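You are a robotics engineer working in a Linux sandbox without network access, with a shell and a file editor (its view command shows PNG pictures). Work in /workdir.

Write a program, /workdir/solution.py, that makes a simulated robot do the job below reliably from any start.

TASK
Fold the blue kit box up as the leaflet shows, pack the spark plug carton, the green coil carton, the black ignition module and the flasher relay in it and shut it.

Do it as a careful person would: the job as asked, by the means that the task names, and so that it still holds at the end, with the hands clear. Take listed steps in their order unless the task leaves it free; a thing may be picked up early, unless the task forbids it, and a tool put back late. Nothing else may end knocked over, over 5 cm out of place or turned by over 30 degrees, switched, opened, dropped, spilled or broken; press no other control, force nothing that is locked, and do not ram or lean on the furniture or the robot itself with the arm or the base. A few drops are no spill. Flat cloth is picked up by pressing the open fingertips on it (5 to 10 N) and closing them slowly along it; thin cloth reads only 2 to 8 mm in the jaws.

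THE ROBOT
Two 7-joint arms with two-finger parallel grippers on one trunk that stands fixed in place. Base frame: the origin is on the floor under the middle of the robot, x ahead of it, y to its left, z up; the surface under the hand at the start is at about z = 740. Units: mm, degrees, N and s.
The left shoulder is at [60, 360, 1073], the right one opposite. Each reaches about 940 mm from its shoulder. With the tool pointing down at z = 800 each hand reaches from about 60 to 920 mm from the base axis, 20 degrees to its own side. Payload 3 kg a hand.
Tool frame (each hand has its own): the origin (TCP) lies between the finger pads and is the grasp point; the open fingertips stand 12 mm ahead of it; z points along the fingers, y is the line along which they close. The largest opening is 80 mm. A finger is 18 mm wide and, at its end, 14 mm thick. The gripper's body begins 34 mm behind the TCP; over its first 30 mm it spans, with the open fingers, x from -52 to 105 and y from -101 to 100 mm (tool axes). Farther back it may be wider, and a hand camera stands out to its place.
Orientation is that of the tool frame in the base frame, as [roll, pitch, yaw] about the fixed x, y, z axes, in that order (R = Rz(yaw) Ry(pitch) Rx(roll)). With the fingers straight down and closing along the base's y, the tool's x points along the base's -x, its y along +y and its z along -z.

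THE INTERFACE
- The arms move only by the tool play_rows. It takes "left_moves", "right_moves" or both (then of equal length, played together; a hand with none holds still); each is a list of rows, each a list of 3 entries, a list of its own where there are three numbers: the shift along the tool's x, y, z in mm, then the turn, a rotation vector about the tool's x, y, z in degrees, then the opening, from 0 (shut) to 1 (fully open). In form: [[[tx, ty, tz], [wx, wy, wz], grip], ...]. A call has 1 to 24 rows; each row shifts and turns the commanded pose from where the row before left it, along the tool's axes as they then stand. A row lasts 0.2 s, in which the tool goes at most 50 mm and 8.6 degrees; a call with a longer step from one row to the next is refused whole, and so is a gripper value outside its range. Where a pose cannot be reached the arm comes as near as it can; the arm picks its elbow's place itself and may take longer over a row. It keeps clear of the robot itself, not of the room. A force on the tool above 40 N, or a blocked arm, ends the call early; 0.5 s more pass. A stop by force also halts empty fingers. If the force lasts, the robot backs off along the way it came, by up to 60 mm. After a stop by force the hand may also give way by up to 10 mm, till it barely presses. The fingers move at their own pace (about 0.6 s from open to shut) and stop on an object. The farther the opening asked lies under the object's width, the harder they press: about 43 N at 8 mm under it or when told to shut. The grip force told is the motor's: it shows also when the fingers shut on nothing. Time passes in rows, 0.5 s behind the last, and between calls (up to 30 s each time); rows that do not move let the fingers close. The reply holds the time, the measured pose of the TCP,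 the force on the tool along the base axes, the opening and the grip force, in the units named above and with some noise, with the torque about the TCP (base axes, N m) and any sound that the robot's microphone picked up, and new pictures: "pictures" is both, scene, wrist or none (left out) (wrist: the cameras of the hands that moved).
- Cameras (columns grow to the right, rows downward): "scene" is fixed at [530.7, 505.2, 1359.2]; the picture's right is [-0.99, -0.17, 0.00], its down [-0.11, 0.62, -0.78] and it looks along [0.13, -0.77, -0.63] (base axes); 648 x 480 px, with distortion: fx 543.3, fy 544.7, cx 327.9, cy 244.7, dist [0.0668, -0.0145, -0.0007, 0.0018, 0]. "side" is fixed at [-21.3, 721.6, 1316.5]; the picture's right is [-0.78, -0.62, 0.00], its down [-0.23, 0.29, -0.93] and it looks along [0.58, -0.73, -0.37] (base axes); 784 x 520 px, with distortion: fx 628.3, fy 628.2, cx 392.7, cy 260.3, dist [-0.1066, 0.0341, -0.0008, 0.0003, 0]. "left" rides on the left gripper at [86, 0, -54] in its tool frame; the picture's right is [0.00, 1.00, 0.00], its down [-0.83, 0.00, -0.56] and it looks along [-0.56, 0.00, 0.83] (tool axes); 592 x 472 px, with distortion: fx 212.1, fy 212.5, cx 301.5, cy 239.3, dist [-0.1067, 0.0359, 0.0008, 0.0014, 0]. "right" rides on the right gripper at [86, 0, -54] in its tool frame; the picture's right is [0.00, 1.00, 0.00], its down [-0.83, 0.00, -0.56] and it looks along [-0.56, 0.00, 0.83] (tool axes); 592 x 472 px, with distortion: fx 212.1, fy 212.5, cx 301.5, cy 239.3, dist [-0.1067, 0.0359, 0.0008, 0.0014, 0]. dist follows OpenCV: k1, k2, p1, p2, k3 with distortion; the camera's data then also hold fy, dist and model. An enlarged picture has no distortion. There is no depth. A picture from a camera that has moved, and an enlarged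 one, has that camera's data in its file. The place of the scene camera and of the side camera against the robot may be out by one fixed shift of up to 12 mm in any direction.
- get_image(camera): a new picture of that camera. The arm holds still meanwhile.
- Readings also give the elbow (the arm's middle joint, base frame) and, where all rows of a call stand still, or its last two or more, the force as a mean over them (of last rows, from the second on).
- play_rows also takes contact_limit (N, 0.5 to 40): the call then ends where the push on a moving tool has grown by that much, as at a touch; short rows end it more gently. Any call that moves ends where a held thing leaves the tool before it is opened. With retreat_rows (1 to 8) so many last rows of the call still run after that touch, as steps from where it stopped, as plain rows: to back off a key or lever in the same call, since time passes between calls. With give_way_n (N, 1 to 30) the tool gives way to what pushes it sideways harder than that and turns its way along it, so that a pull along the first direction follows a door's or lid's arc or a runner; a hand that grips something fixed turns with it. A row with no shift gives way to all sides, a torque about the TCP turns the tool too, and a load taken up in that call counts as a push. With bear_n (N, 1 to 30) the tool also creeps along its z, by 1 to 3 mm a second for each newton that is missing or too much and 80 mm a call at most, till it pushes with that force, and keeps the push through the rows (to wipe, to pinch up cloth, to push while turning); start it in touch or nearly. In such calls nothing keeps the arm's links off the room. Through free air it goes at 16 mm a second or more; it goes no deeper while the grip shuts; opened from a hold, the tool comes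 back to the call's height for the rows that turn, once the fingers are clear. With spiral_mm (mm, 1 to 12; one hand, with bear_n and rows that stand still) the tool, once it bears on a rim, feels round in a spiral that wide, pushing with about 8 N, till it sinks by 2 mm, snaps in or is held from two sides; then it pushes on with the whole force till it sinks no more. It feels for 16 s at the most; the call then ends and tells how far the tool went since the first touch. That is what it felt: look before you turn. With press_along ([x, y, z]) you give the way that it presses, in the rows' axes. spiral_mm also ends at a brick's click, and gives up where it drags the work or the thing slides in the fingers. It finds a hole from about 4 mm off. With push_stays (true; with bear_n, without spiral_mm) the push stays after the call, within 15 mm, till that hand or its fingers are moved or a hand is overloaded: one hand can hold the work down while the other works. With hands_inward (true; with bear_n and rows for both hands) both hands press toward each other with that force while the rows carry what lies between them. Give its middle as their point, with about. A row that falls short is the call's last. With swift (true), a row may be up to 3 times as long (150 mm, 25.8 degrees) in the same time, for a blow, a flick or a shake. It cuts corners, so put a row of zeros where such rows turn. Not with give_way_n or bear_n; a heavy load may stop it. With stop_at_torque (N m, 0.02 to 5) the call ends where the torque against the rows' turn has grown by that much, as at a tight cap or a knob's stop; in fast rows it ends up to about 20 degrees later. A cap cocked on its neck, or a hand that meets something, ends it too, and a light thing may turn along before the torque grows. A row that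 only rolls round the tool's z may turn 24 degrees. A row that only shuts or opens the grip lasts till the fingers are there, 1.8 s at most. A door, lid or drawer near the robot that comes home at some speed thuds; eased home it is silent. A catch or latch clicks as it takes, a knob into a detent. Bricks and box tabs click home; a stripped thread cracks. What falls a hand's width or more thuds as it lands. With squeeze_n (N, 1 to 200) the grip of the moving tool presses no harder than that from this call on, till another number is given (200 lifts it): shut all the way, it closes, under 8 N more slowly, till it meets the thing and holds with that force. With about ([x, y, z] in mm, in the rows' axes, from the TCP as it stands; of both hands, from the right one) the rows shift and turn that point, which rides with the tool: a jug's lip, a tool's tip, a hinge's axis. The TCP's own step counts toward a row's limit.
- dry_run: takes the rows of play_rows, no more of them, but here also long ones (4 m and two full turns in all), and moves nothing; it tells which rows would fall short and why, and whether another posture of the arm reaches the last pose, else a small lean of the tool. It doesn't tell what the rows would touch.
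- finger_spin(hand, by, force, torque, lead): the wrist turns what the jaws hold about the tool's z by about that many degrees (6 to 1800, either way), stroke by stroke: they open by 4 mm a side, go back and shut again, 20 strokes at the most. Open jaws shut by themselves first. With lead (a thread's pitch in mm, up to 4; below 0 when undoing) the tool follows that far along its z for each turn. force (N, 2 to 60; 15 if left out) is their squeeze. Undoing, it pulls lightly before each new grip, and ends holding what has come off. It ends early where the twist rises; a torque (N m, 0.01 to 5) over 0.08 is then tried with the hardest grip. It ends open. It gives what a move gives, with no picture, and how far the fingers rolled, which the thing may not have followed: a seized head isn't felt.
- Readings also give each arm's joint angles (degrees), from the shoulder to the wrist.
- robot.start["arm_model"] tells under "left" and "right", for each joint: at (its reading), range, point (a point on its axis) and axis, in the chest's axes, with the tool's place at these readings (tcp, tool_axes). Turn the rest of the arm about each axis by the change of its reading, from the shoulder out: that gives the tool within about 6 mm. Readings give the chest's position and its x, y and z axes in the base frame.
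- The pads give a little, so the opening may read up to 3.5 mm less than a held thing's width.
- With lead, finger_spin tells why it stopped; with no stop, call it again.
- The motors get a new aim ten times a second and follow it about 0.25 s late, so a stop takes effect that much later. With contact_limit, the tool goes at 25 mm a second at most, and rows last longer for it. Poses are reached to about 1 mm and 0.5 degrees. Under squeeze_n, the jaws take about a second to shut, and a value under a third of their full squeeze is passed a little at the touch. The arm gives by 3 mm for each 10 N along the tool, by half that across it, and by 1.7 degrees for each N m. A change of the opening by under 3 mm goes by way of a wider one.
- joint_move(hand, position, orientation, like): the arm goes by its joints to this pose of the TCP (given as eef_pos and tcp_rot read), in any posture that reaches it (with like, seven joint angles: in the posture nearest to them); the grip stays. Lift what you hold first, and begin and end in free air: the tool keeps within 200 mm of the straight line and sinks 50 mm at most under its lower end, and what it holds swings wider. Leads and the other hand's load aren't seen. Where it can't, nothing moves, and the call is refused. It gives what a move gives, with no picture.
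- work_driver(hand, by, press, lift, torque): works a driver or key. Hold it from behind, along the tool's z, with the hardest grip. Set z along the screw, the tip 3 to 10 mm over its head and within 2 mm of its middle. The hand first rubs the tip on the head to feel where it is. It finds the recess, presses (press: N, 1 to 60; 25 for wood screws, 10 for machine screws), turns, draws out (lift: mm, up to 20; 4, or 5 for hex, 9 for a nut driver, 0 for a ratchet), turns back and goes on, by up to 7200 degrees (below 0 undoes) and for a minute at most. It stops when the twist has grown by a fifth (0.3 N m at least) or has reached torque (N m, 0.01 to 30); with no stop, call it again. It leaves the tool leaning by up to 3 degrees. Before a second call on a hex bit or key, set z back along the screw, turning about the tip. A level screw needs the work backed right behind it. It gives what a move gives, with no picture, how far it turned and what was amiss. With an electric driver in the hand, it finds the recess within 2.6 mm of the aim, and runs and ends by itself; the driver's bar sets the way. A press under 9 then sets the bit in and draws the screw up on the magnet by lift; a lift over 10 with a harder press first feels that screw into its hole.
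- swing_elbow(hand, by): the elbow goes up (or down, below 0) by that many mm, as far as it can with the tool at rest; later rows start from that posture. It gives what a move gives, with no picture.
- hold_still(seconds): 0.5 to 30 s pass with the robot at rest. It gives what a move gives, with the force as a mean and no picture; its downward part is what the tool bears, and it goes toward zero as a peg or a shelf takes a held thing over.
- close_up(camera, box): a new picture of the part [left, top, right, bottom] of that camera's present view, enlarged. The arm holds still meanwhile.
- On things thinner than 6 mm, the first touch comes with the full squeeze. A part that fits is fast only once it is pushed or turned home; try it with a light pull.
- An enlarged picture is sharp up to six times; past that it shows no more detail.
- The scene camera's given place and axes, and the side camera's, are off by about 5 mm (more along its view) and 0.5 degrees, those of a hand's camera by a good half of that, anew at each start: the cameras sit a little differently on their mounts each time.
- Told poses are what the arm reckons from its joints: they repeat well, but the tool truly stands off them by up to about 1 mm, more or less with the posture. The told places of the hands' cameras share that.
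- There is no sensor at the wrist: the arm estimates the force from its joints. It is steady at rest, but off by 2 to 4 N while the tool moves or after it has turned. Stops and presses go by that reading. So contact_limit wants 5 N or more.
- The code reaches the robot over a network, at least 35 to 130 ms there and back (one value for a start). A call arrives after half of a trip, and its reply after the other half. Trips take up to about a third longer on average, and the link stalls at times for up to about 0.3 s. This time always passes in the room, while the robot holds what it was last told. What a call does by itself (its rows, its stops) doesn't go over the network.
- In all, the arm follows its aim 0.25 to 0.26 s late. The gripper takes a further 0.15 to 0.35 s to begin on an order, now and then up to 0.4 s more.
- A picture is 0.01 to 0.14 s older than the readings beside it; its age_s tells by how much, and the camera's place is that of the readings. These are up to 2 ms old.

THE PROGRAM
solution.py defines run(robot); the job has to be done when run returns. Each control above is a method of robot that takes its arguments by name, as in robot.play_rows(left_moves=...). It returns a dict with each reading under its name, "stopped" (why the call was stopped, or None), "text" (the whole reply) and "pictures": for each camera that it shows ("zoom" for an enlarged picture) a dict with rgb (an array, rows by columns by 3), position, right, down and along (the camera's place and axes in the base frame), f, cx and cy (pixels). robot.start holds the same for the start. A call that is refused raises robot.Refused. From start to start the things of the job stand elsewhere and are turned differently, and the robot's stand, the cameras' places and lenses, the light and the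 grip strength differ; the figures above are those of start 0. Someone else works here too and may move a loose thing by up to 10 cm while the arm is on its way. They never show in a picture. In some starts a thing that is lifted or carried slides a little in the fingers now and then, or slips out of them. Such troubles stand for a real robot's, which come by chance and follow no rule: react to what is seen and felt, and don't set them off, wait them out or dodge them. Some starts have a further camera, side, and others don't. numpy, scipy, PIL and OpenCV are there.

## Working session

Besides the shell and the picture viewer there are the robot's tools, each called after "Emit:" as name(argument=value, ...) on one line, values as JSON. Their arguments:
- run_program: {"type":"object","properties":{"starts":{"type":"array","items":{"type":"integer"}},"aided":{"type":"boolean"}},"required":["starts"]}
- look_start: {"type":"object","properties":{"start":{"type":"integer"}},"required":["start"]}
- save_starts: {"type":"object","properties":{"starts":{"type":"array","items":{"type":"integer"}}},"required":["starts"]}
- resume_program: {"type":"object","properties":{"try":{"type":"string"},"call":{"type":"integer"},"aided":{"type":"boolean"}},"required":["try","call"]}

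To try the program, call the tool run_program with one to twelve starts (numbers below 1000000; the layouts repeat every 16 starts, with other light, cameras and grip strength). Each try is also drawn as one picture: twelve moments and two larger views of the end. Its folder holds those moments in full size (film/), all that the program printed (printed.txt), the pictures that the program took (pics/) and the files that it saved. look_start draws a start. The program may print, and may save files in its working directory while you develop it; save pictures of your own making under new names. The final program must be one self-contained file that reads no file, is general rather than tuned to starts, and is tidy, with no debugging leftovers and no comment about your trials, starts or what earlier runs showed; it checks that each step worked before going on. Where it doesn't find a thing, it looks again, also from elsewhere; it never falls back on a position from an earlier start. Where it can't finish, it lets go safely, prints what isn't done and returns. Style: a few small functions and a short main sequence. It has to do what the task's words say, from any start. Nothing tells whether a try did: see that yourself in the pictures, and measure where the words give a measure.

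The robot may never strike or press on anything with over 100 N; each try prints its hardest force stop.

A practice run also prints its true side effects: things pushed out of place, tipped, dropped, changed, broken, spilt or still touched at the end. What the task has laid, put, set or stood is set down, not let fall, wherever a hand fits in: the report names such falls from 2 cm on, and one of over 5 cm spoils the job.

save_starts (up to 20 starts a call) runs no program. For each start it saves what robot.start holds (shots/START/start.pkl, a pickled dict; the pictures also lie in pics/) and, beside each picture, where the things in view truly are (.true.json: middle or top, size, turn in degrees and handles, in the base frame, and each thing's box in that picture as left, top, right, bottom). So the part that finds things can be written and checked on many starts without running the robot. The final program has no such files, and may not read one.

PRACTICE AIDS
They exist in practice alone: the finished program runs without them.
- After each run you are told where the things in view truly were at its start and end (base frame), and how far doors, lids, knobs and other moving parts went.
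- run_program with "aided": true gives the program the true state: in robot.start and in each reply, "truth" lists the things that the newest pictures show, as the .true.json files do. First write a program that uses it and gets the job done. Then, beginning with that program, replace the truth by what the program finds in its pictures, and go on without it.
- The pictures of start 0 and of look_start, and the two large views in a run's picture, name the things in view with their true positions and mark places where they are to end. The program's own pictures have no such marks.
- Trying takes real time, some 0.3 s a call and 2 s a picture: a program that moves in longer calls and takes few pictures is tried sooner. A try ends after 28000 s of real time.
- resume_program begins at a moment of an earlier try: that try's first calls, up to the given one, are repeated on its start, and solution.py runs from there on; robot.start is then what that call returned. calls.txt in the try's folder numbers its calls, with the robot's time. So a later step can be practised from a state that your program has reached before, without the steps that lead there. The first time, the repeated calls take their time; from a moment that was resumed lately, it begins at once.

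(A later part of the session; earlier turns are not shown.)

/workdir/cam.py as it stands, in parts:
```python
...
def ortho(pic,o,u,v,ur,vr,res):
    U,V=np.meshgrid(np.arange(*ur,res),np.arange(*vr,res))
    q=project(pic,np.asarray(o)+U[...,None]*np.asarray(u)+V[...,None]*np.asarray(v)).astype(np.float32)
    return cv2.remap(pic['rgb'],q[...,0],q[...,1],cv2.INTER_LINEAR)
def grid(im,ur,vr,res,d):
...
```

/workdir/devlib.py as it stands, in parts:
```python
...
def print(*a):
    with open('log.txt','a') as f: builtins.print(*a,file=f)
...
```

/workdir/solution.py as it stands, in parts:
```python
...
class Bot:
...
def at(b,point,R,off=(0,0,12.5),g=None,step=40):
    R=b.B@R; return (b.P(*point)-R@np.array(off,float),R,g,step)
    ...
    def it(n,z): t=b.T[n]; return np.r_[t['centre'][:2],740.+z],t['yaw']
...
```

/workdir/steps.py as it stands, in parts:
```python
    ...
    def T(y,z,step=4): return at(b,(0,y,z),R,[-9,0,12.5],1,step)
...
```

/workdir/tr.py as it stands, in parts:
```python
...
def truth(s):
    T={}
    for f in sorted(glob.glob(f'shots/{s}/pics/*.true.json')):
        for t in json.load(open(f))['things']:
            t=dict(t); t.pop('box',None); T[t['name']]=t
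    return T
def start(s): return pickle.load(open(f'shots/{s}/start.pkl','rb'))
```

```bash
cd /workdir && cat steps.py && cat exp.py
```

```text
L,Rr='left','right'; N=[(None,)]
def cs(a): return np.cos(np.radians(a)),np.sin(np.radians(a))
def at(b,point,R,off=(0,0,12.5),g=None,step=40):
    R=b.B@R; return (b.P(*point)-R@np.array(off,float),R,g,step)
def rep(b,h,tag): print('%-8s'%tag,h[0],'d',b.B.T@(b.pos(h)-b.p[h]),'F',b.B.T@b.F(h),'w',b.last[h+'_width'],b.last[h+'_finger_force'],'t',b.last['t'])
def up(b,h,z=130,g=None):
    p=b.p[h].copy(); p[2]=740+z; b.mv(h,(p,None,g))
def hold(b,h,x,y,R,n=25,g=1,top=80):
    b.mv(h,at(b,(x,y,top),R,g=g),at(b,(x,y,20),R),at(b,(x,y,5),R,step=8))
    b.mv(h,*N*3,bear_n=n,push_stays=True,press_along=(b.R[h].T@-Z).tolist())
def place(b,goal=(590,-110)):
    for k in range(4):
        b.frame(); d=np.r_[goal,740]-b.c; yaw=b.T['blue kit box']['yaw']; da=(180-yaw+180)%360-180
        if np.linalg.norm(d)<8 and abs(da)<3: break
        hold(b,Rr,0,60,tool(X),7,top=40)
        b.c=b.c+1.45*d; b.B=rv(Z,yaw+1.45*da)
        p=at(b,(0,60,0),tool(X)); p[0][2]=b.p[Rr][2]
        b.mv(Rr,p[:2],step=8,turn=3,bear_n=7); up(b,Rr,40); b.look('placed')
def lift(b,h,hinge,out,length,cam,end,wait,table=True,rend=40,away=0*Y):
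    hinge=np.array(hinge,float); ax=np.cross(out,Z); R0=tool(cam)
    off=np.abs(R0.T@out)@[9,14,0]*(R0.T@-out)+[0,0,12.5]
    def P(u,z,lean=0,step=40): return at(b,hinge+u*out+z*Z+away*(z>60),rv(ax,lean)@R0,off,0,step)
    b.mv(h,P(length+6,65),P(length+6,20,8*table))
    if table:
        for over,top in ((0,5),(1.2,5),(2.4,6),(3.6,8),(3.6,21)):
            r=length-over
            b.mv(h,P(r+6,2,8,8),P(r+5,-2,8,2),P(r,-2,8,2.5),*[P(r*cs(a)[0],r*cs(a)[1],8,3) for a in (0,top/3,top*2/3,top)],P(r+6,r*cs(top)[1],8,6)); b.look('stroke',('right',))
        b.mv(h,P(length+6,0,0,8))
        drop=0; a0=8
    else:
        b.mv(h,P(length+6,-7,0,10)); a0=0
    r=length-4
    way=[P(r*cs(a0)[0],length*cs(a0)[1]-6.5,0,4)]
    for a in range(a0+4,90,4):
        r=length-4*np.clip((60-a)/40,0,1); way.append(P(r*cs(a)[0]+.75*cs(a)[1],r*cs(a)[1]-6.5))
    for a in np.linspace(92,end,10):
        r=np.interp(a,[90,end],[length-7,rend]); way.append(P(r*cs(a)[0]+.75*cs(a)[1],.75+r*cs(a)[1]-.75*cs(a)[0]))
    b.mv(h,*way[:12]); rep(b,h,'mid'); b.mv(h,*way[12:]); rep(b,h,'over'); b.look('over')
    b.last=b.r.hold_still(seconds=wait)
    b.mv(h,*way[:-11:-2],P(20,length-7),P(20,65)); b.look('free'); b.frame()
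def sides(b):
    b.mv(Rr,at(b,(100,120,70),tool(X),g=0))
    hold(b,L,0,-108,tool(X),28); b.look(); b.frame()
    lift(b,Rr,(86,50,0),X,52.5,X,148,15,False,away=80*Y)
    lift(b,Rr,(-86,50,0),-X,52.5,X,148,15,away=80*Y)
def ear(b,h,sx,sy,cam,end=154,wait=8):
    hinge=np.array([86*sx,72*sy,0]); r=45 if sy<0 else 43
    def P(a,z,g,step=40):
        Q=rv(Z,a*sx*sy); return at(b,hinge+Q@[0,r*sy,z],Q@tool(cam),g=g,step=step)
    b.mv(h,P(0,110,.5),P(0,36,.5,20)); b.grip(h,0,squeeze_n=20); rep(b,h,'pinch')
    b.mv(h,*[P(a,36,0) for a in np.linspace(0,end,21)[1:]]); rep(b,h,'bent'); print(b.last[h+'_joint angles']); b.look('bent')
    b.last=b.r.hold_still(seconds=wait)
    b.mv(h,*[P(a,36,0) for a in np.linspace(end,88,10)[1:]],P(88,36,.3),P(88,110,.3)); b.look('free'); b.frame()
def front(b):
    h=L; hinge=np.array((-12,-74.5,0)); out=-Y; ax=np.cross(out,Z); R0=tool(-Y); off=[-9,0,12.5]
    def P(u,z,lean=0,step=40): return at(b,hinge+u*out+z*Z,rv(ax,lean)@R0,off,0,step)
    def K(t,f,r=56): return 52*np.array(cs(t))+r*np.array(cs(t+f))
    b.mv(h,P(115,90),P(115,20),P(114,4,4,8),P(113,-1.5,4,2),P(104.5,-1.5,4,2.5),*N,squeeze_n=200); rep(b,h,'edge')
    b.mv(h,*[P(*K(t,f,52.5),4,4) for t,f in ((1,6),(3,14),(7,20),(12,22),(20,22),(28,20),(36,18),(44,16))]); rep(b,h,'first'); b.look('first')
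    b.mv(h,P(120,75)); b.look('set')
    w=30
    def P(u,z,step=40,w=w): return at(b,hinge+u*out+z*Z,tool(X),(0,-w/2-14,12.5),w/80,step)
    b.mv(h,P(115,70),P(115,12))
    b.mv(h,*[P(*(K(t,f,54)-[0,12]),6) for t,f in ((15,0),(17,14),(22,28),(30,30),(40,30),(50,30),(60,30))]); rep(b,h,'second'); b.look('second')
    b.mv(h,*[P(*(K(t,f,r)+[0,dz]),6) for t,f,r,dz in ((70,30,42,0),(80,30,40,0),(90,30,40,0),(90,50,40,2),(90,70,40,3),(90,90,40,4))]); rep(b,h,'90'); b.look('90')
    for z in (45,35,26):
        b.mv(h,P(-41,z,4)); rep(b,h,str(z)); b.look()
    for w in (24,18,13,8,4):
        b.mv(h,P(1.5-w-14,26,4,w),*N*4,squeeze_n=40); rep(b,h,'w%d'%w); b.look()
    b.grip(h,0); rep(b,h,'shut'); b.look()
    b.grip(h,.3); up(b,h,100); b.look('free')
def corner(R0,out):
    C=np.array([[i*9,j*14,12.5] for i in (-1,1) for j in (-1,1)])@R0.T
    C=C[C@out<(C@out).min()+.1]
    return R0.T@C[C[:,2]<C[:,2].min()+.1].mean(0)
def fold(b,h,hinge,out,length,R0,R1,end,wait,away=0*Y,top=62,over=4):
    hinge=np.array(hinge,float)
    def P(u,z,lean=0,step=40): return at(b,hinge+u*out+z*Z+away*(z>60),R0,corner(R0,out),0,step)
    r=length-over
    b.mv(h,P(length+7,top),P(length+7,20),P(length+6,4,0,8),P(length+6,-1.5,0,2),P(r,-1.5,0,2.5),*N,squeeze_n=200); rep(b,h,'edge')
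    b.mv(h,*[P(r*cs(a)[0],r*cs(a)[1],0,4) for a in range(0,53,4)]); rep(b,h,'first'); b.look('first',(h,))
    w=P(length+4,r*.74,0,12); R0=R1; b.mv(h,w,P(length+6,6,0,12)); b.look('set',(h,)); b.frame()
    way=[P((length-2)*cs(a)[0]+.75*cs(a)[1],max(5,(length-2)*cs(a)[1]-8),0,6) for a in range(14,90,6)]
    for a in np.linspace(92,end,10):
        r=length-11; way.append(P(r*cs(a)[0]+.75*cs(a)[1],.75+r*cs(a)[1]-.75*cs(a)[0]))
    b.mv(h,*way[:6]); rep(b,h,'mid'); b.mv(h,*way[6:]); rep(b,h,'over'); b.look('over',(h,))
    b.wait(wait)
    b.mv(h,*way[:-11:-2],P(20,length-7),P(20,top)); b.look('free'); b.frame()
def back_ear(b,sx,end=154,wait=12):
    h=Rr; R=rv(X,-15)@tool(Y); hinge=np.array([86*sx,72,36.]); r=44
    def P(a,dz=0,step=10):
        d=np.array([-sx*cs(a)[1],cs(a)[0],0]); n=np.array([sx*cs(a)[0],cs(a)[1],0])
        corner=np.array([14*sx*(1 if a<90 else -1),9*np.clip(a/10,-1,1),0])
        return at(b,hinge+dz*Z+r*d+n*(.75+np.abs(n)@[14,9,0]),R,g=0,step=step)
    b.mv(h,P(-25,35,40),P(-25,0,20),*[P(a) for a in np.linspace(-10,end,16)]); rep(b,h,'ear'); b.look('bent',(h,))
    b.wait(wait); b.mv(h,P(130),P(105),P(80),P(80,35,20)); b.look('free',(h,))
def carry(b,h,p,R,q,Q,w,top=835,sq=30):
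    g=min(1,(w+24)/80); hi=lambda v:np.r_[v[:2],top]
    b.mv(h,(hi(b.p[h]),),(hi(p),R,g),(p+[0,0,25],),(p,None,None,10)); b.grip(h,0,squeeze_n=sq); b.st('grip')
    b.mv(h,(hi(p),None,None,20)); b.wait(1); b.st('lifted')
    b.mv(h,(hi(q),Q),(q+[0,0,20],None,None,20),(q,None,None,6)); b.st('down'); b.grip(h,(w+7)/80); b.mv(h,(hi(q),None,None,20)); b.look('put')
def K(t,f,r): return 52.5*np.array(cs(t))+r*np.array(cs(t+f))
def pack8(b):
    def it(n,z): t=b.T[n]; return np.r_[t['centre'][:2],740.+z],t['yaw']
    D=tool(-X); b.mv(L,([600,150,850],D))
    p,a=it('spark plug carton',22); R=rv(Z,a+180)@rv(Y,-15)@D
    carry(b,Rr,p,R,np.array([760,-480,762.]),R,24,830)
    p,a=it('spark plug carton',22)
    carry(b,Rr,p,rv(Z,(a+90)%180-90)@D,b.P(0,42,23.5),b.B@tool(X),24)
    b.mv(Rr,([620,-450,850],))
    p,a=it('black ignition module',22)
    carry(b,L,p,rv(Z,a)@D,b.P(5,-16,23.5),b.B@tool(-Y),38)
    p,a=it('flasher relay',22)
    carry(b,L,p,rv(Z,-90)@D,b.P(53,-14,23.5),b.B@tool(X),32)
    b.mv(L,([600,150,850],))
    p,a=it('green coil carton',34)
    carry(b,Rr,p,rv(Z,a)@D,b.P(-47,-16,35.5),b.B@tool(X),45,850)
def back_wall(b):
    h=Rr; R=rv(X,30)@tool(-Y); hinge=np.array((0,74.5,0.75))
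    def Q(a,fl,g,dz=0,step=10): return at(b,hinge+rv(X,a)@([0,194.5,0]+rv(X,fl-90)@[0,0,35+dz]),rv(X,a+fl-90)@tool(X),(0,0,0),g,step)
    b.mv(h,Q(0,68,.6,70,40))
    b.mv(L,at(b,(0,-78,90),R,g=1),at(b,(0,-65,60),R,step=8)); b.mv(L,*N*4,bear_n=12,push_stays=True,press_along=(b.R[L].T@-Z).tolist()); rep(b,L,'hold')
    b.look(); b.frame()
    b.mv(h,Q(0,68,.6)); b.grip(h,0,squeeze_n=20); rep(b,h,'pinch')
    b.mv(h,*[Q(a,68-a*.5,0) for a in range(10,91,10)]); rep(b,h,'swing'); b.look('swing')
    b.wait(10); b.mv(h,*[Q(a,45,0) for a in (75,65,55,45)]); b.grip(h,.6); b.mv(h,Q(45,45,.6,40)); b.look('set')
def lid_pose(b,t,f,r,step=8,gap=0):
    R=rv(X,np.interp(t+f,[70,125],[-45,-20]))@tool(Y); n=np.array([0,cs(t+f)[1],-cs(t+f)[0]])
    return at(b,[0,74.5,.75]+np.r_[0,K(t,f,r)]+n*(.75+gap+9*abs(n@R[:,0])),R,g=0,step=step)
def flap_pose(b,f,fl,r=33,step=8,t=90):
    a=t+f+fl; n=np.array([0,cs(a)[1],-cs(a)[0]])
    return at(b,[0,74.5,.75]+np.r_[0,K(t,f,142)+r*np.array(cs(a))]+.75*n,rv(X,40)@tool(-Y),[-9,0,12.5],1,step)
def lid(b):
    h=Rr
    b.mv(h,lid_pose(b,30,0,215,40),lid_pose(b,24,0,175,40),lid_pose(b,24,0,130,20),squeeze_n=200); b.look('in')
    for seg in (((33,0,130),(45,0,129)),((60,0,124),(72,3,118)),((84,6,112),),((90,15,106),),((90,30,100),)):
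        b.mv(h,*[lid_pose(b,*q,12) for q in seg]); b.look('C')
    up(b,L,82); b.mv(L,at(b,(0,-150,75),rv(X,40)@tool(-Y))); b.look('L off')
    for t,f,r in ((90,45,95),(90,60,92)): b.mv(h,lid_pose(b,t,f,r)); b.look('C')
def tuck(b):
    h=Rr; b.frame(); R=rv(X,36)@tool(-Y)
    def T(y,z,step=4): return at(b,(0,y,z),R,[-9,0,12.5],1,step)
    b.mv(L,T(-105,115,40),T(-85,110),T(-70,97),T(-59,86)); b.look('tuck'); rep(b,L,'tuck')
    for f,z in ((63,81),(66,75),(69,70),(72,67),(75,67)):
        b.go(left=[T(-59,z,9)],right=[lid_pose(b,90,f,92)]); rep(b,h,'D'); b.look('D')
    b.mv(L,T(-70,70),T(-150,75,40)); b.look('L off')
    for f in (80,85,89,91.5):
        b.mv(h,lid_pose(b,90,f,92,3)); rep(b,h,'D'); b.look('D')
    b.wait(15); b.look('held'); b.mv(h,lid_pose(b,90,90,92,gap=110)); b.look('free')
    for k in range(2): b.wait(10); b.look('later')
def main(b):
    b.look(); b.frame(); tuck(b)
```

View /workdir/start0/pics/000_scene.png

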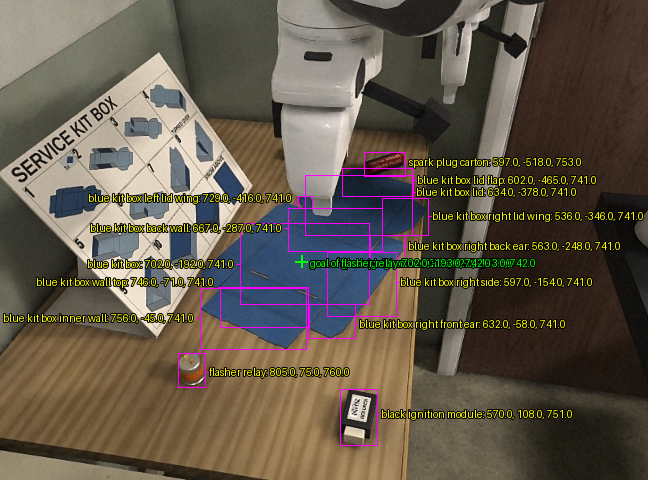

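```bash
cd /workdir && cat cam.py tr.py mont.py lg lp mk; ls shots/0 shots/0/pics; ls runs | tail -5; ls runs/049_start8
```

```text
import numpy as np, cv2
def project(pic,P):
    d=np.asarray(P,float)-pic['position']; z=d@np.asarray(pic['along']); x=d@np.asarray(pic['right'])/z; y=d@np.asarray(pic['down'])/z
    k=pic.get('dist')
    if k is not None:
        r=x*x+y*y; s=1+k[0]*r+k[1]*r*r+k[4]*r**3
        x,y=x*s+2*k[2]*x*y+k[3]*(r+2*x*x),y*s+k[2]*(r+2*y*y)+2*k[3]*x*y
    return np.stack([pic['cx']+pic['f']*x,pic['cy']+pic.get('fy',pic['f'])*y],-1)
def ortho(pic,o,u,v,ur,vr,res):
    U,V=np.meshgrid(np.arange(*ur,res),np.arange(*vr,res))
    q=project(pic,np.asarray(o)+U[...,None]*np.asarray(u)+V[...,None]*np.asarray(v)).astype(np.float32)
    return cv2.remap(pic['rgb'],q[...,0],q[...,1],cv2.INTER_LINEAR)
def grid(im,ur,vr,res,d):
    im=np.ascontiguousarray(im); o=im.copy()
    for u in range(int(np.ceil(ur[0]/d))*d,ur[1],d):
        x=int(round((u-ur[0])/res)); cv2.line(o,(x,0),(x,im.shape[0]),(255,255,255),1)
    for v in range(int(np.ceil(vr[0]/d))*d,vr[1],d):
        y=int(round((v-vr[0])/res)); cv2.line(o,(0,y),(im.shape[1],y),(255,255,255),1)
    o=cv2.addWeighted(o,.3,im,.7,0)
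    for u in range(int(np.ceil(ur[0]/d))*d,ur[1],d): cv2.putText(o,str(u),(int((u-ur[0])/res)-10,12),0,.4,(255,255,0),1)
    for v in range(int(np.ceil(vr[0]/d))*d,vr[1],d): cv2.putText(o,str(v),(0,int((v-vr[0])/res)+4),0,.4,(255,255,0),1)
    return o
import json,glob,pickle
def truth(s):
    T={}
    for f in sorted(glob.glob(f'shots/{s}/pics/*.true.json')):
        for t in json.load(open(f))['things']:
            t=dict(t); t.pop('box',None); T[t['name']]=t
    return T
def start(s): return pickle.load(open(f'shots/{s}/start.pkl','rb'))
import sys
from PIL import Image
def mont(files,out,cols=3,scale=1.0):
    ims=[Image.open(f).convert('RGB') for f in files]
    w=max(i.width for i in ims); h=max(i.height for i in ims)
    W=Image.new('RGB',(w*min(cols,len(ims)),h*((len(ims)+cols-1)//cols)))
    for k,i in enumerate(ims): W.paste(i,(w*(k%cols),h*(k//cols)))
    if scale!=1: W=W.resize((int(W.width*scale),int(W.height*scale)),Image.LANCZOS)
    W.save(out)
if __name__=='__main__':
    mont(sys.argv[4:],sys.argv[1],int(sys.argv[2]),float(sys.argv[3]))
#!/bin/bash
d=$(ls -d /workdir/runs/*|tail -1); echo $d; cut -c1-${1:-220} $d/log.txt
#!/bin/bash
d=$(ls -d /workdir/runs/*|tail -1); python3 /workdir/mont.py /workdir/pics/a.png ${2:-3} ${3:-1} $(ls $d/pics/*.png | tail -${1:-3})
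#!/bin/bash
cd /workdir; cat devlib.py steps.py exp.py > solution.py; python3 -c "import solution"
shots/0:
pics
start.pkl

shots/0/pics:
000_left.json
000_left.png
000_left.true.json
000_right.json
000_right.png
000_right.true.json
000_scene.json
000_scene.png
000_scene.true.json
000_side.json
000_side.png
000_side.true.json
045_start8
046_start8
047_start8
048_start8
049_start8
calls.txt
film
film.png
log.txt
pics
printed.txt
solution.py
```

```bash
cd /workdir && cat > t1.py <<'E'
from tr import *; from cam import *
import numpy as np, cv2
ims=[]
for s in range(16):
    S=start(s); T=truth(s); p=S['pictures']['scene']
    print(s,np.round(p['position']),np.round(p['along'],2),round(p['f']),p['rgb'].shape,S['left_eef_pos'],S['right_eef_pos'],round(S['pictures']['left']['f']),S['pictures']['left']['rgb'].shape)
    im=ortho(p,[0,0,740],[0,1,0],[1,0,0],(-760,300),(440,1000),2.2)
    im=grid(im,(-760,300),(440,1000),2.2,100)
    cv2.putText(im,str(s),(230,240),0,.8,(255,0,0),2); ims.append(im)
W=np.vstack([np.hstack(ims[i:i+4]) for i in range(0,16,4)])
cv2.imwrite('pics/a.png',W[...,::-1])
print({n:(t.get('size')) for n,t in T.items()})
print([ [t['size'] for n,t in sorted(truth(s).items()) if n in('blue kit box','flasher relay','green coil carton')] for s in range(16)])
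E
python3 t1.py; nproc; free -g
```

```text
0 [ 531.  505. 1359.] [ 0.13 -0.77 -0.63] 543 (480, 648, 3) [613.8, 44.4, 1067.9] [489.4, -405.7, 984.1] 212 (472, 592, 3)
1 [ 888.  306. 1518.] [-0.37 -0.56 -0.74] 468 (480, 648, 3) [666.3, 23.5, 1029.6] [470.5, -431.6, 1074.8] 212 (472, 592, 3)
2 [ 935.  473. 1491.] [-0.3  -0.62 -0.73] 447 (480, 648, 3) [600.4, 203.5, 1048.5] [564.0, -356.8, 1049.3] 212 (472, 592, 3)
3 [ 745.  334. 1580.] [-0.19 -0.58 -0.8 ] 425 (480, 648, 3) [583.8, 109.3, 1051.7] [476.4, -338.2, 1055.5] 212 (472, 592, 3)
4 [ 812.  802. 1669.] [-0.21 -0.72 -0.66] 624 (480, 648, 3) [668.4, 193.9, 1007.9] [503.2, -301.2, 1069.3] 212 (472, 592, 3)
5 [ 438.  548. 1381.] [ 0.16 -0.78 -0.61] 473 (480, 648, 3) [481.8, 59.1, 1026.1] [540.2, -387.1, 1016.5] 212 (472, 592, 3)
6 [ 440.  509. 1332.] [ 0.26 -0.78 -0.57] 472 (480, 648, 3) [408.4, 40.4, 1071.2] [465.3, -450.3, 1054.6] 212 (472, 592, 3)
7 [ 950.  402. 1520.] [-0.44 -0.52 -0.73] 456 (480, 648, 3) [482.2, 57.2, 1016.2] [434.5, -376.4, 1070.7] 212 (472, 592, 3)
8 [ 297.  425. 1914.] [ 0.27 -0.5  -0.82] 611 (480, 648, 3) [482.0, 49.3, 1012.9] [510.7, -370.5, 1079.1] 212 (472, 592, 3)
9 [ 952.  531. 1895.] [-0.3  -0.52 -0.8 ] 603 (480, 648, 3) [585.3, 116.1, 1003.7] [438.5, -413.6, 1019.3] 212 (472, 592, 3)
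10 [ 190.  511. 1711.] [ 0.42 -0.62 -0.66] 643 (480, 648, 3) [433.1, 552.5, 1073.9] [500.7, -391.5, 1018.0] 212 (472, 592, 3)
11 [ 872.  530. 1374.] [-0.35 -0.69 -0.63] 456 (480, 648, 3) [596.5, 108.9, 985.4] [585.1, -339.4, 1040.0] 212 (472, 592, 3)
12 [ 872.  787. 1685.] [-0.27 -0.7  -0.66] 592 (480, 648, 3) [664.4, 117.4, 1003.2] [459.6, -306.4, 1007.7] 212 (472, 592, 3)
13 [ 478.  532. 1383.] [ 0.22 -0.76 -0.61] 462 (480, 648, 3) [408.2, 41.7, 1072.7] [450.4, -354.1, 980.1] 212 (472, 592, 3)
14 [ 832.  482. 1350.] [-0.26 -0.76 -0.6 ] 458 (480, 648, 3) [478.1, 80.9, 1026.0] [470.8, -380.7, 1063.5] 212 (472, 592, 3)
15 [ 651.  450. 1531.] [-0.07 -0.66 -0.75] 431 (480, 648, 3) [558.0, 119.2, 1046.3] [496.0, -290.5, 1067.0] 212 (472, 592, 3)
{'blue kit box': [172.0, 149.0, 2.0], 'spark plug carton': [88.0, 24.0, 24.0], 'blue kit box inside': [146.0, 116.0], 'green coil carton': [45.0, 45.0, 45.0], 'black ignition module': [64.0, 38.0, 23.0], 'flasher relay': [32.0, 32.0, 41.0], 'blue kit box right front ear': None, 'blue kit box right lid wing': None, 'blue kit box inner wall': None, 'blue kit box wall top': None, 'blue kit box front wall': None, 'blue kit box right side': None, 'blue kit box lid flap': None, 'blue kit box lid': None, 'blue kit box right back ear': None, 'blue kit box back wall': None}
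[[[172.0, 149.0, 2.0], [32.0, 32.0, 41.0], [45.0, 45.0, 45.0]], [[172.0, 149.0, 2.0], [32.0, 32.0, 41.0], [45.0, 45.0, 45.0]], [[172.0, 149.0, 2.0], [32.0, 32.0, 41.0], [45.0, 45.0, 45.0]], [[172.0, 149.0, 2.0], [32.0, 32.0, 41.0], [45.0, 45.0, 45.0]], [[172.0, 149.0, 2.0], [32.0, 32.0, 41.0], [45.0, 45.0, 45.0]], [[172.0, 149.0, 2.0], [32.0, 32.0, 41.0], [45.0, 45.0, 45.0]], [[172.0, 149.0, 2.0], [32.0, 32.0, 41.0], [45.0, 45.0, 45.0]], [[172.0, 149.0, 2.0], [32.0, 32.0, 41.0], [45.0, 45.0, 45.0]], [[172.0, 149.0, 2.0], [32.0, 32.0, 41.0], [45.0, 45.0, 45.0]], [[172.0, 149.0, 2.0], [32.0, 32.0, 41.0], [45.0, 45.0, 45.0]], [[172.0, 149.0, 2.0], [32.0, 32.0, 41.0], [45.0, 45.0, 45.0]], [[172.0, 149.0, 2.0], [32.0, 32.0, 41.0], [45.0, 45.0, 45.0]], [[172.0, 149.0, 2.0], [32.0, 32.0, 41.0], [45.0, 45.0, 45.0]], [[172.0, 149.0, 2.0], [32.0, 32.0, 41.0], [45.0, 45.0, 45.0]], [[172.0, 149.0, 2.0], [32.0, 32.0, 41.0], [45.0, 45.0, 45.0]], [[172.0, 149.0, 2.0], [32.0, 32.0, 41.0], [45.0, 45.0, 45.0]]]
2
               total        used        free      shared  buff/cache   available
Mem:               3           0           3           0           0           3
Swap:              0           0           0
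```

View /workdir/pics/a.png

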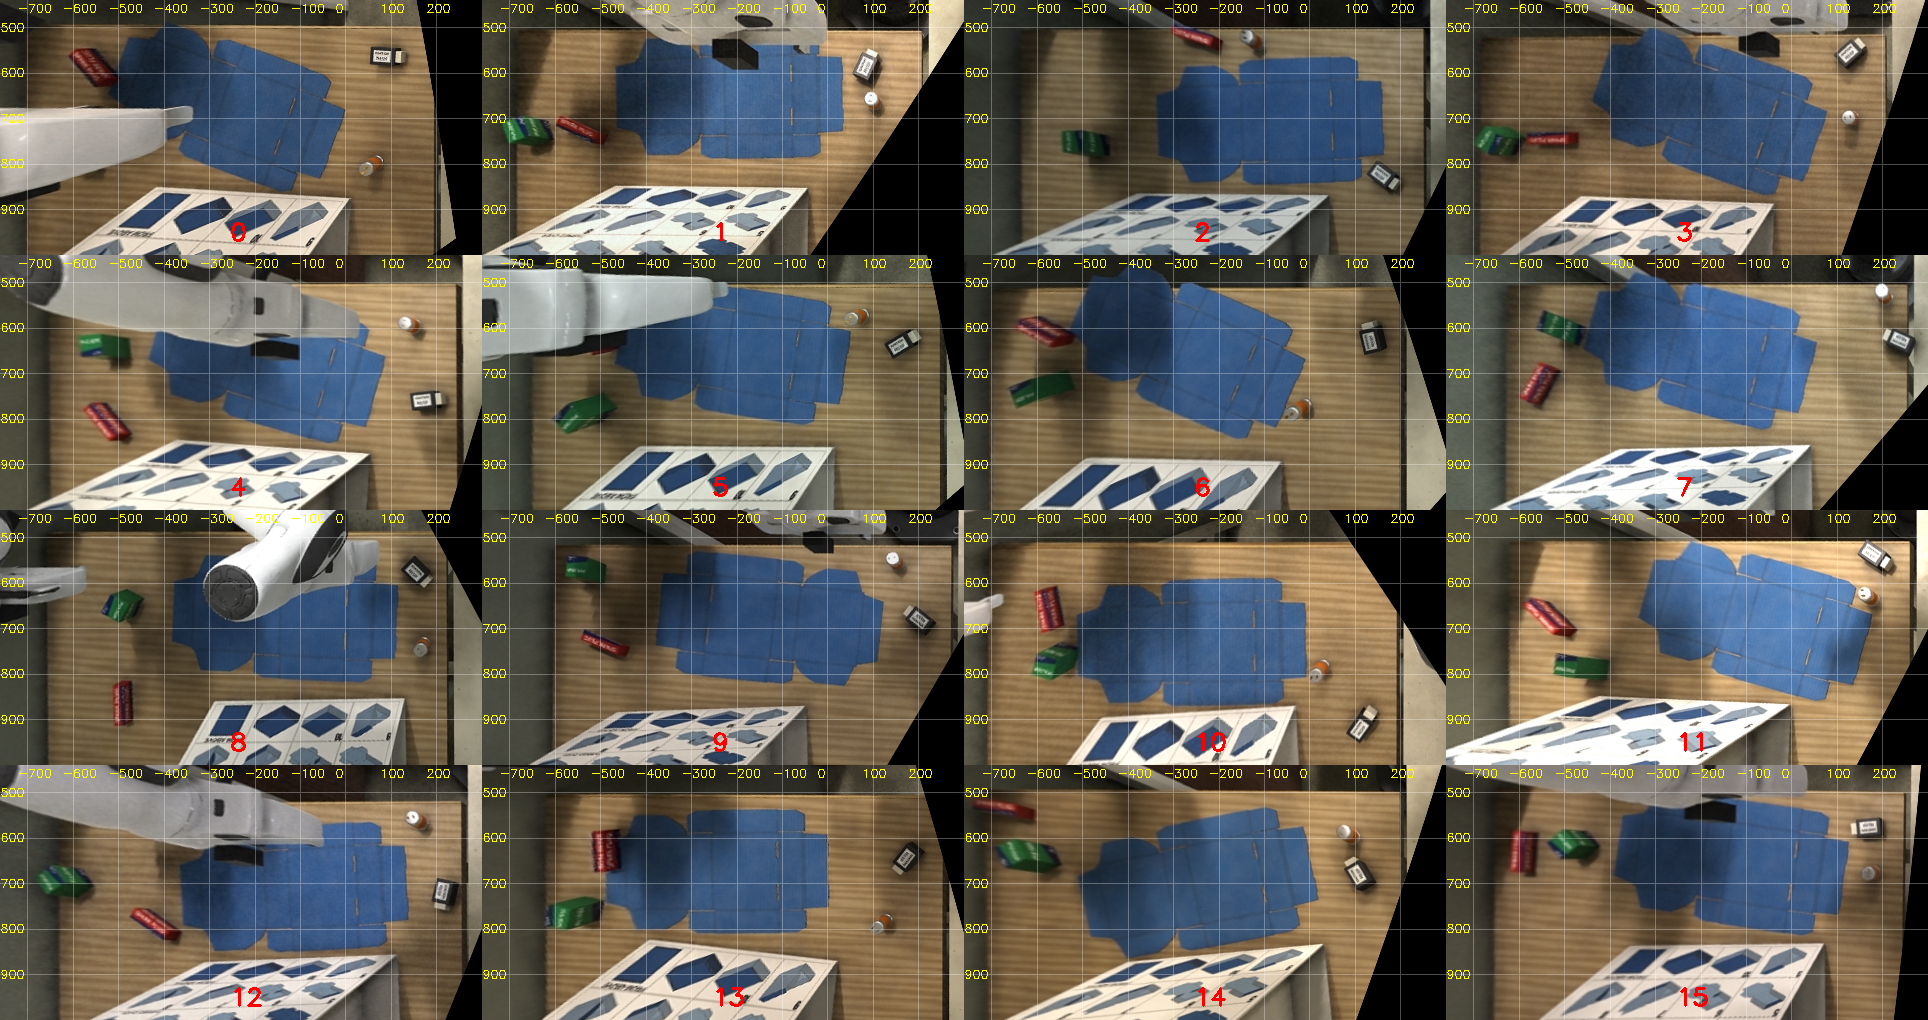

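```bash
mkdir -p /workdir/src /workdir/old && cd /workdir && mv devlib*.py steps*.py exp*.py old/ && cat > src/a_core.py <<'E'
"""Fold the kit box from its flat blank, pack the four parts in it and shut it.

Units are mm, degrees and N. The box frame has its origin on the table under the middle of
the floor panel, +y toward the lid and +x toward the side that faces the robot at work.
"""
from collections import namedtuple
from itertools import product

import cv2
import numpy as np
from scipy.optimize import least_squares
from scipy.spatial.transform import Rotation

X, Y, Z = np.eye(3)
TABLE = 740.0
CARD = 1.5
TIP = 12.5  # from the TCP to the fingers' ends
JAW = 80.0

Way = namedtuple('Way', 'place axes gap step', defaults=(None, None, None, 40))


class Trouble(Exception):
    """A move or a step did not go as planned."""


def turn(axis, degrees):
    return Rotation.from_rotvec(np.multiply(axis, degrees), degrees=True).as_matrix()


def polar(radius, degrees):
    return radius * np.array([np.cos(np.radians(degrees)), np.sin(np.radians(degrees))])


def wrap(degrees, period=360):
    return (degrees + period / 2) % period - period / 2


def tool(camera_side, lean=0):
    """Axes of a hand that points down, its top leaning toward its camera's side."""
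    upright = np.c_[camera_side, np.cross(-Z, camera_side), -Z]
    return turn(np.cross(Z, camera_side), lean) @ upright


# ---------------------------------------------------------------- moving

class Hand:
    """One arm: its commanded pose, its last readings and its camera's correction."""

    def __init__(self, robot, name):
        self.robot, self.name = robot, name
        self.reply = robot.start
        self.gap = float(np.clip(self.read('width'), 0, JAW))
        self.place, self.axes = self.measured()
        self.mount = np.zeros(6)

    def read(self, key):
        return np.array(self.reply[f'{self.name}_{key}'], float)

    def measured(self):
        return self.read('eef_pos'), Rotation.from_euler('xyz', self.read('tcp_rot'), degrees=True).as_matrix()

    def undrift(self):
        """Keep the commanded pose of an unloaded hand close to the measured one."""
        if np.linalg.norm(self.read('ft_force')) < 4:
            place, axes = self.measured()
            twist = Rotation.from_matrix(axes.T @ self.axes).as_rotvec(degrees=True)
            self.place = place + np.clip(self.place - place, -0.8, 0.8)
            self.axes = axes @ turn(np.clip(twist, -0.4, 0.4), 1)

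    def rows(self, ways, swing=8):
        """The rows that lead through the waypoints, each with the pose it ends at."""
        place, axes, gap, rows = self.place, self.axes, self.gap, []
        for way in ways:
            shift = np.zeros(3) if way.place is None else way.place - place
            twist = np.zeros(3) if way.axes is None else Rotation.from_matrix(axes.T @ way.axes).as_rotvec(degrees=True)
            gap = gap if way.gap is None else way.gap
            count = int(max(np.linalg.norm(shift) / way.step, np.linalg.norm(twist) / swing)) + 1
            for _ in range(count):
                row = [(axes.T @ shift / count).tolist(), (twist / count).tolist(), float(gap / JAW)]
                place, axes = place + shift / count, axes @ turn(twist, 1 / count)
                rows.append((row, (place, axes, gap)))
        return rows

    def move(self, *ways, **options):
        return play({self: ways}, **options)

    def grip(self, gap, squeeze=200):
        self.move(Way(gap=gap), squeeze_n=squeeze)

    def rise(self, height):
        if self.place[2] < TABLE + height:
            self.move(Way(np.r_[self.place[:2], TABLE + height]))

    def press(self, force):
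        """Bear straight down, and keep bearing until this hand moves again."""
        self.move(*[Way()] * 4, bear_n=force, push_stays=True, press_along=(self.axes.T @ -Z).tolist())


def play(plans, **options):
    """Lead each hand through its waypoints, both at once. True if a feeling move touched."""
    for hand in plans:
        hand.undrift()
    rows = {hand: hand.rows(ways) for hand, ways in plans.items()}
    count = max(map(len, rows.values()))
    for own in rows.values():
        own += [([[0, 0, 0], [0, 0, 0], own[-1][0][2]], own[-1][1])] * (count - len(own))
    for first in range(0, count, 24):
        parts = {hand: own[first:first + 24] for hand, own in rows.items()}
        moves = {f'{hand.name}_moves': [row for row, _ in part] for hand, part in parts.items()}
        reply = hand.robot.play_rows(**moves, **options)
        fault = reply['stopped'] or ('out of reach' in reply['text'] and 'out of reach')
        for hand, part in parts.items():
            hand.reply = reply
            hand.place, hand.axes, hand.gap = part[-1][1]
            if fault or 'bear_n' in options:
                hand.place, hand.axes = hand.measured()
        if fault:
            if reply['stopped'] and 'contact_limit' in options:
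                return True
            raise Trouble(fault)
    return False
E
cat > src/dev0.py <<'E'

import pickle, builtins
np.set_printoptions(precision=1,suppress=True,linewidth=200)
def print(*a):
    with open('log.txt','a') as f: builtins.print(*a,file=f)
def run(robot):
    L,R=Hand(robot,'left'),Hand(robot,'right')
    play({L:[Way(np.array([600,40,1000.]),tool(-X))],R:[Way(np.array([600,-420,1000.]),tool(-X))]})
    out={}
    for h in (L,R):
        r=robot.get_image(camera=h.name); out[h.name]=(r['pictures'][h.name],r['truth'],h.measured())
    r=robot.close_up(camera='right',box=[150,50,450,300]); out['zoom']=r['pictures']['zoom']; print(r['text'],r['pictures']['zoom']['rgb'].shape)
    pickle.dump(out,open('survey.pkl','wb'))
    for w in (Way(np.array([900,-520,762.]),step=4000),Way(np.array([700,-520,762.]),tool(Y),step=4000),Way(np.array([700,-520,762.]),turn(Z,-140)@tool(-X),step=4000)):
        r=robot.dry_run(right_moves=[x for x,_ in R.rows([w],400)]); print({k:v for k,v in r.items() if k not in('truth',)})
E
cat src/a_core.py src/dev0.py > solution.py; python3 -c "import solution"
```

```text
(no output)
```

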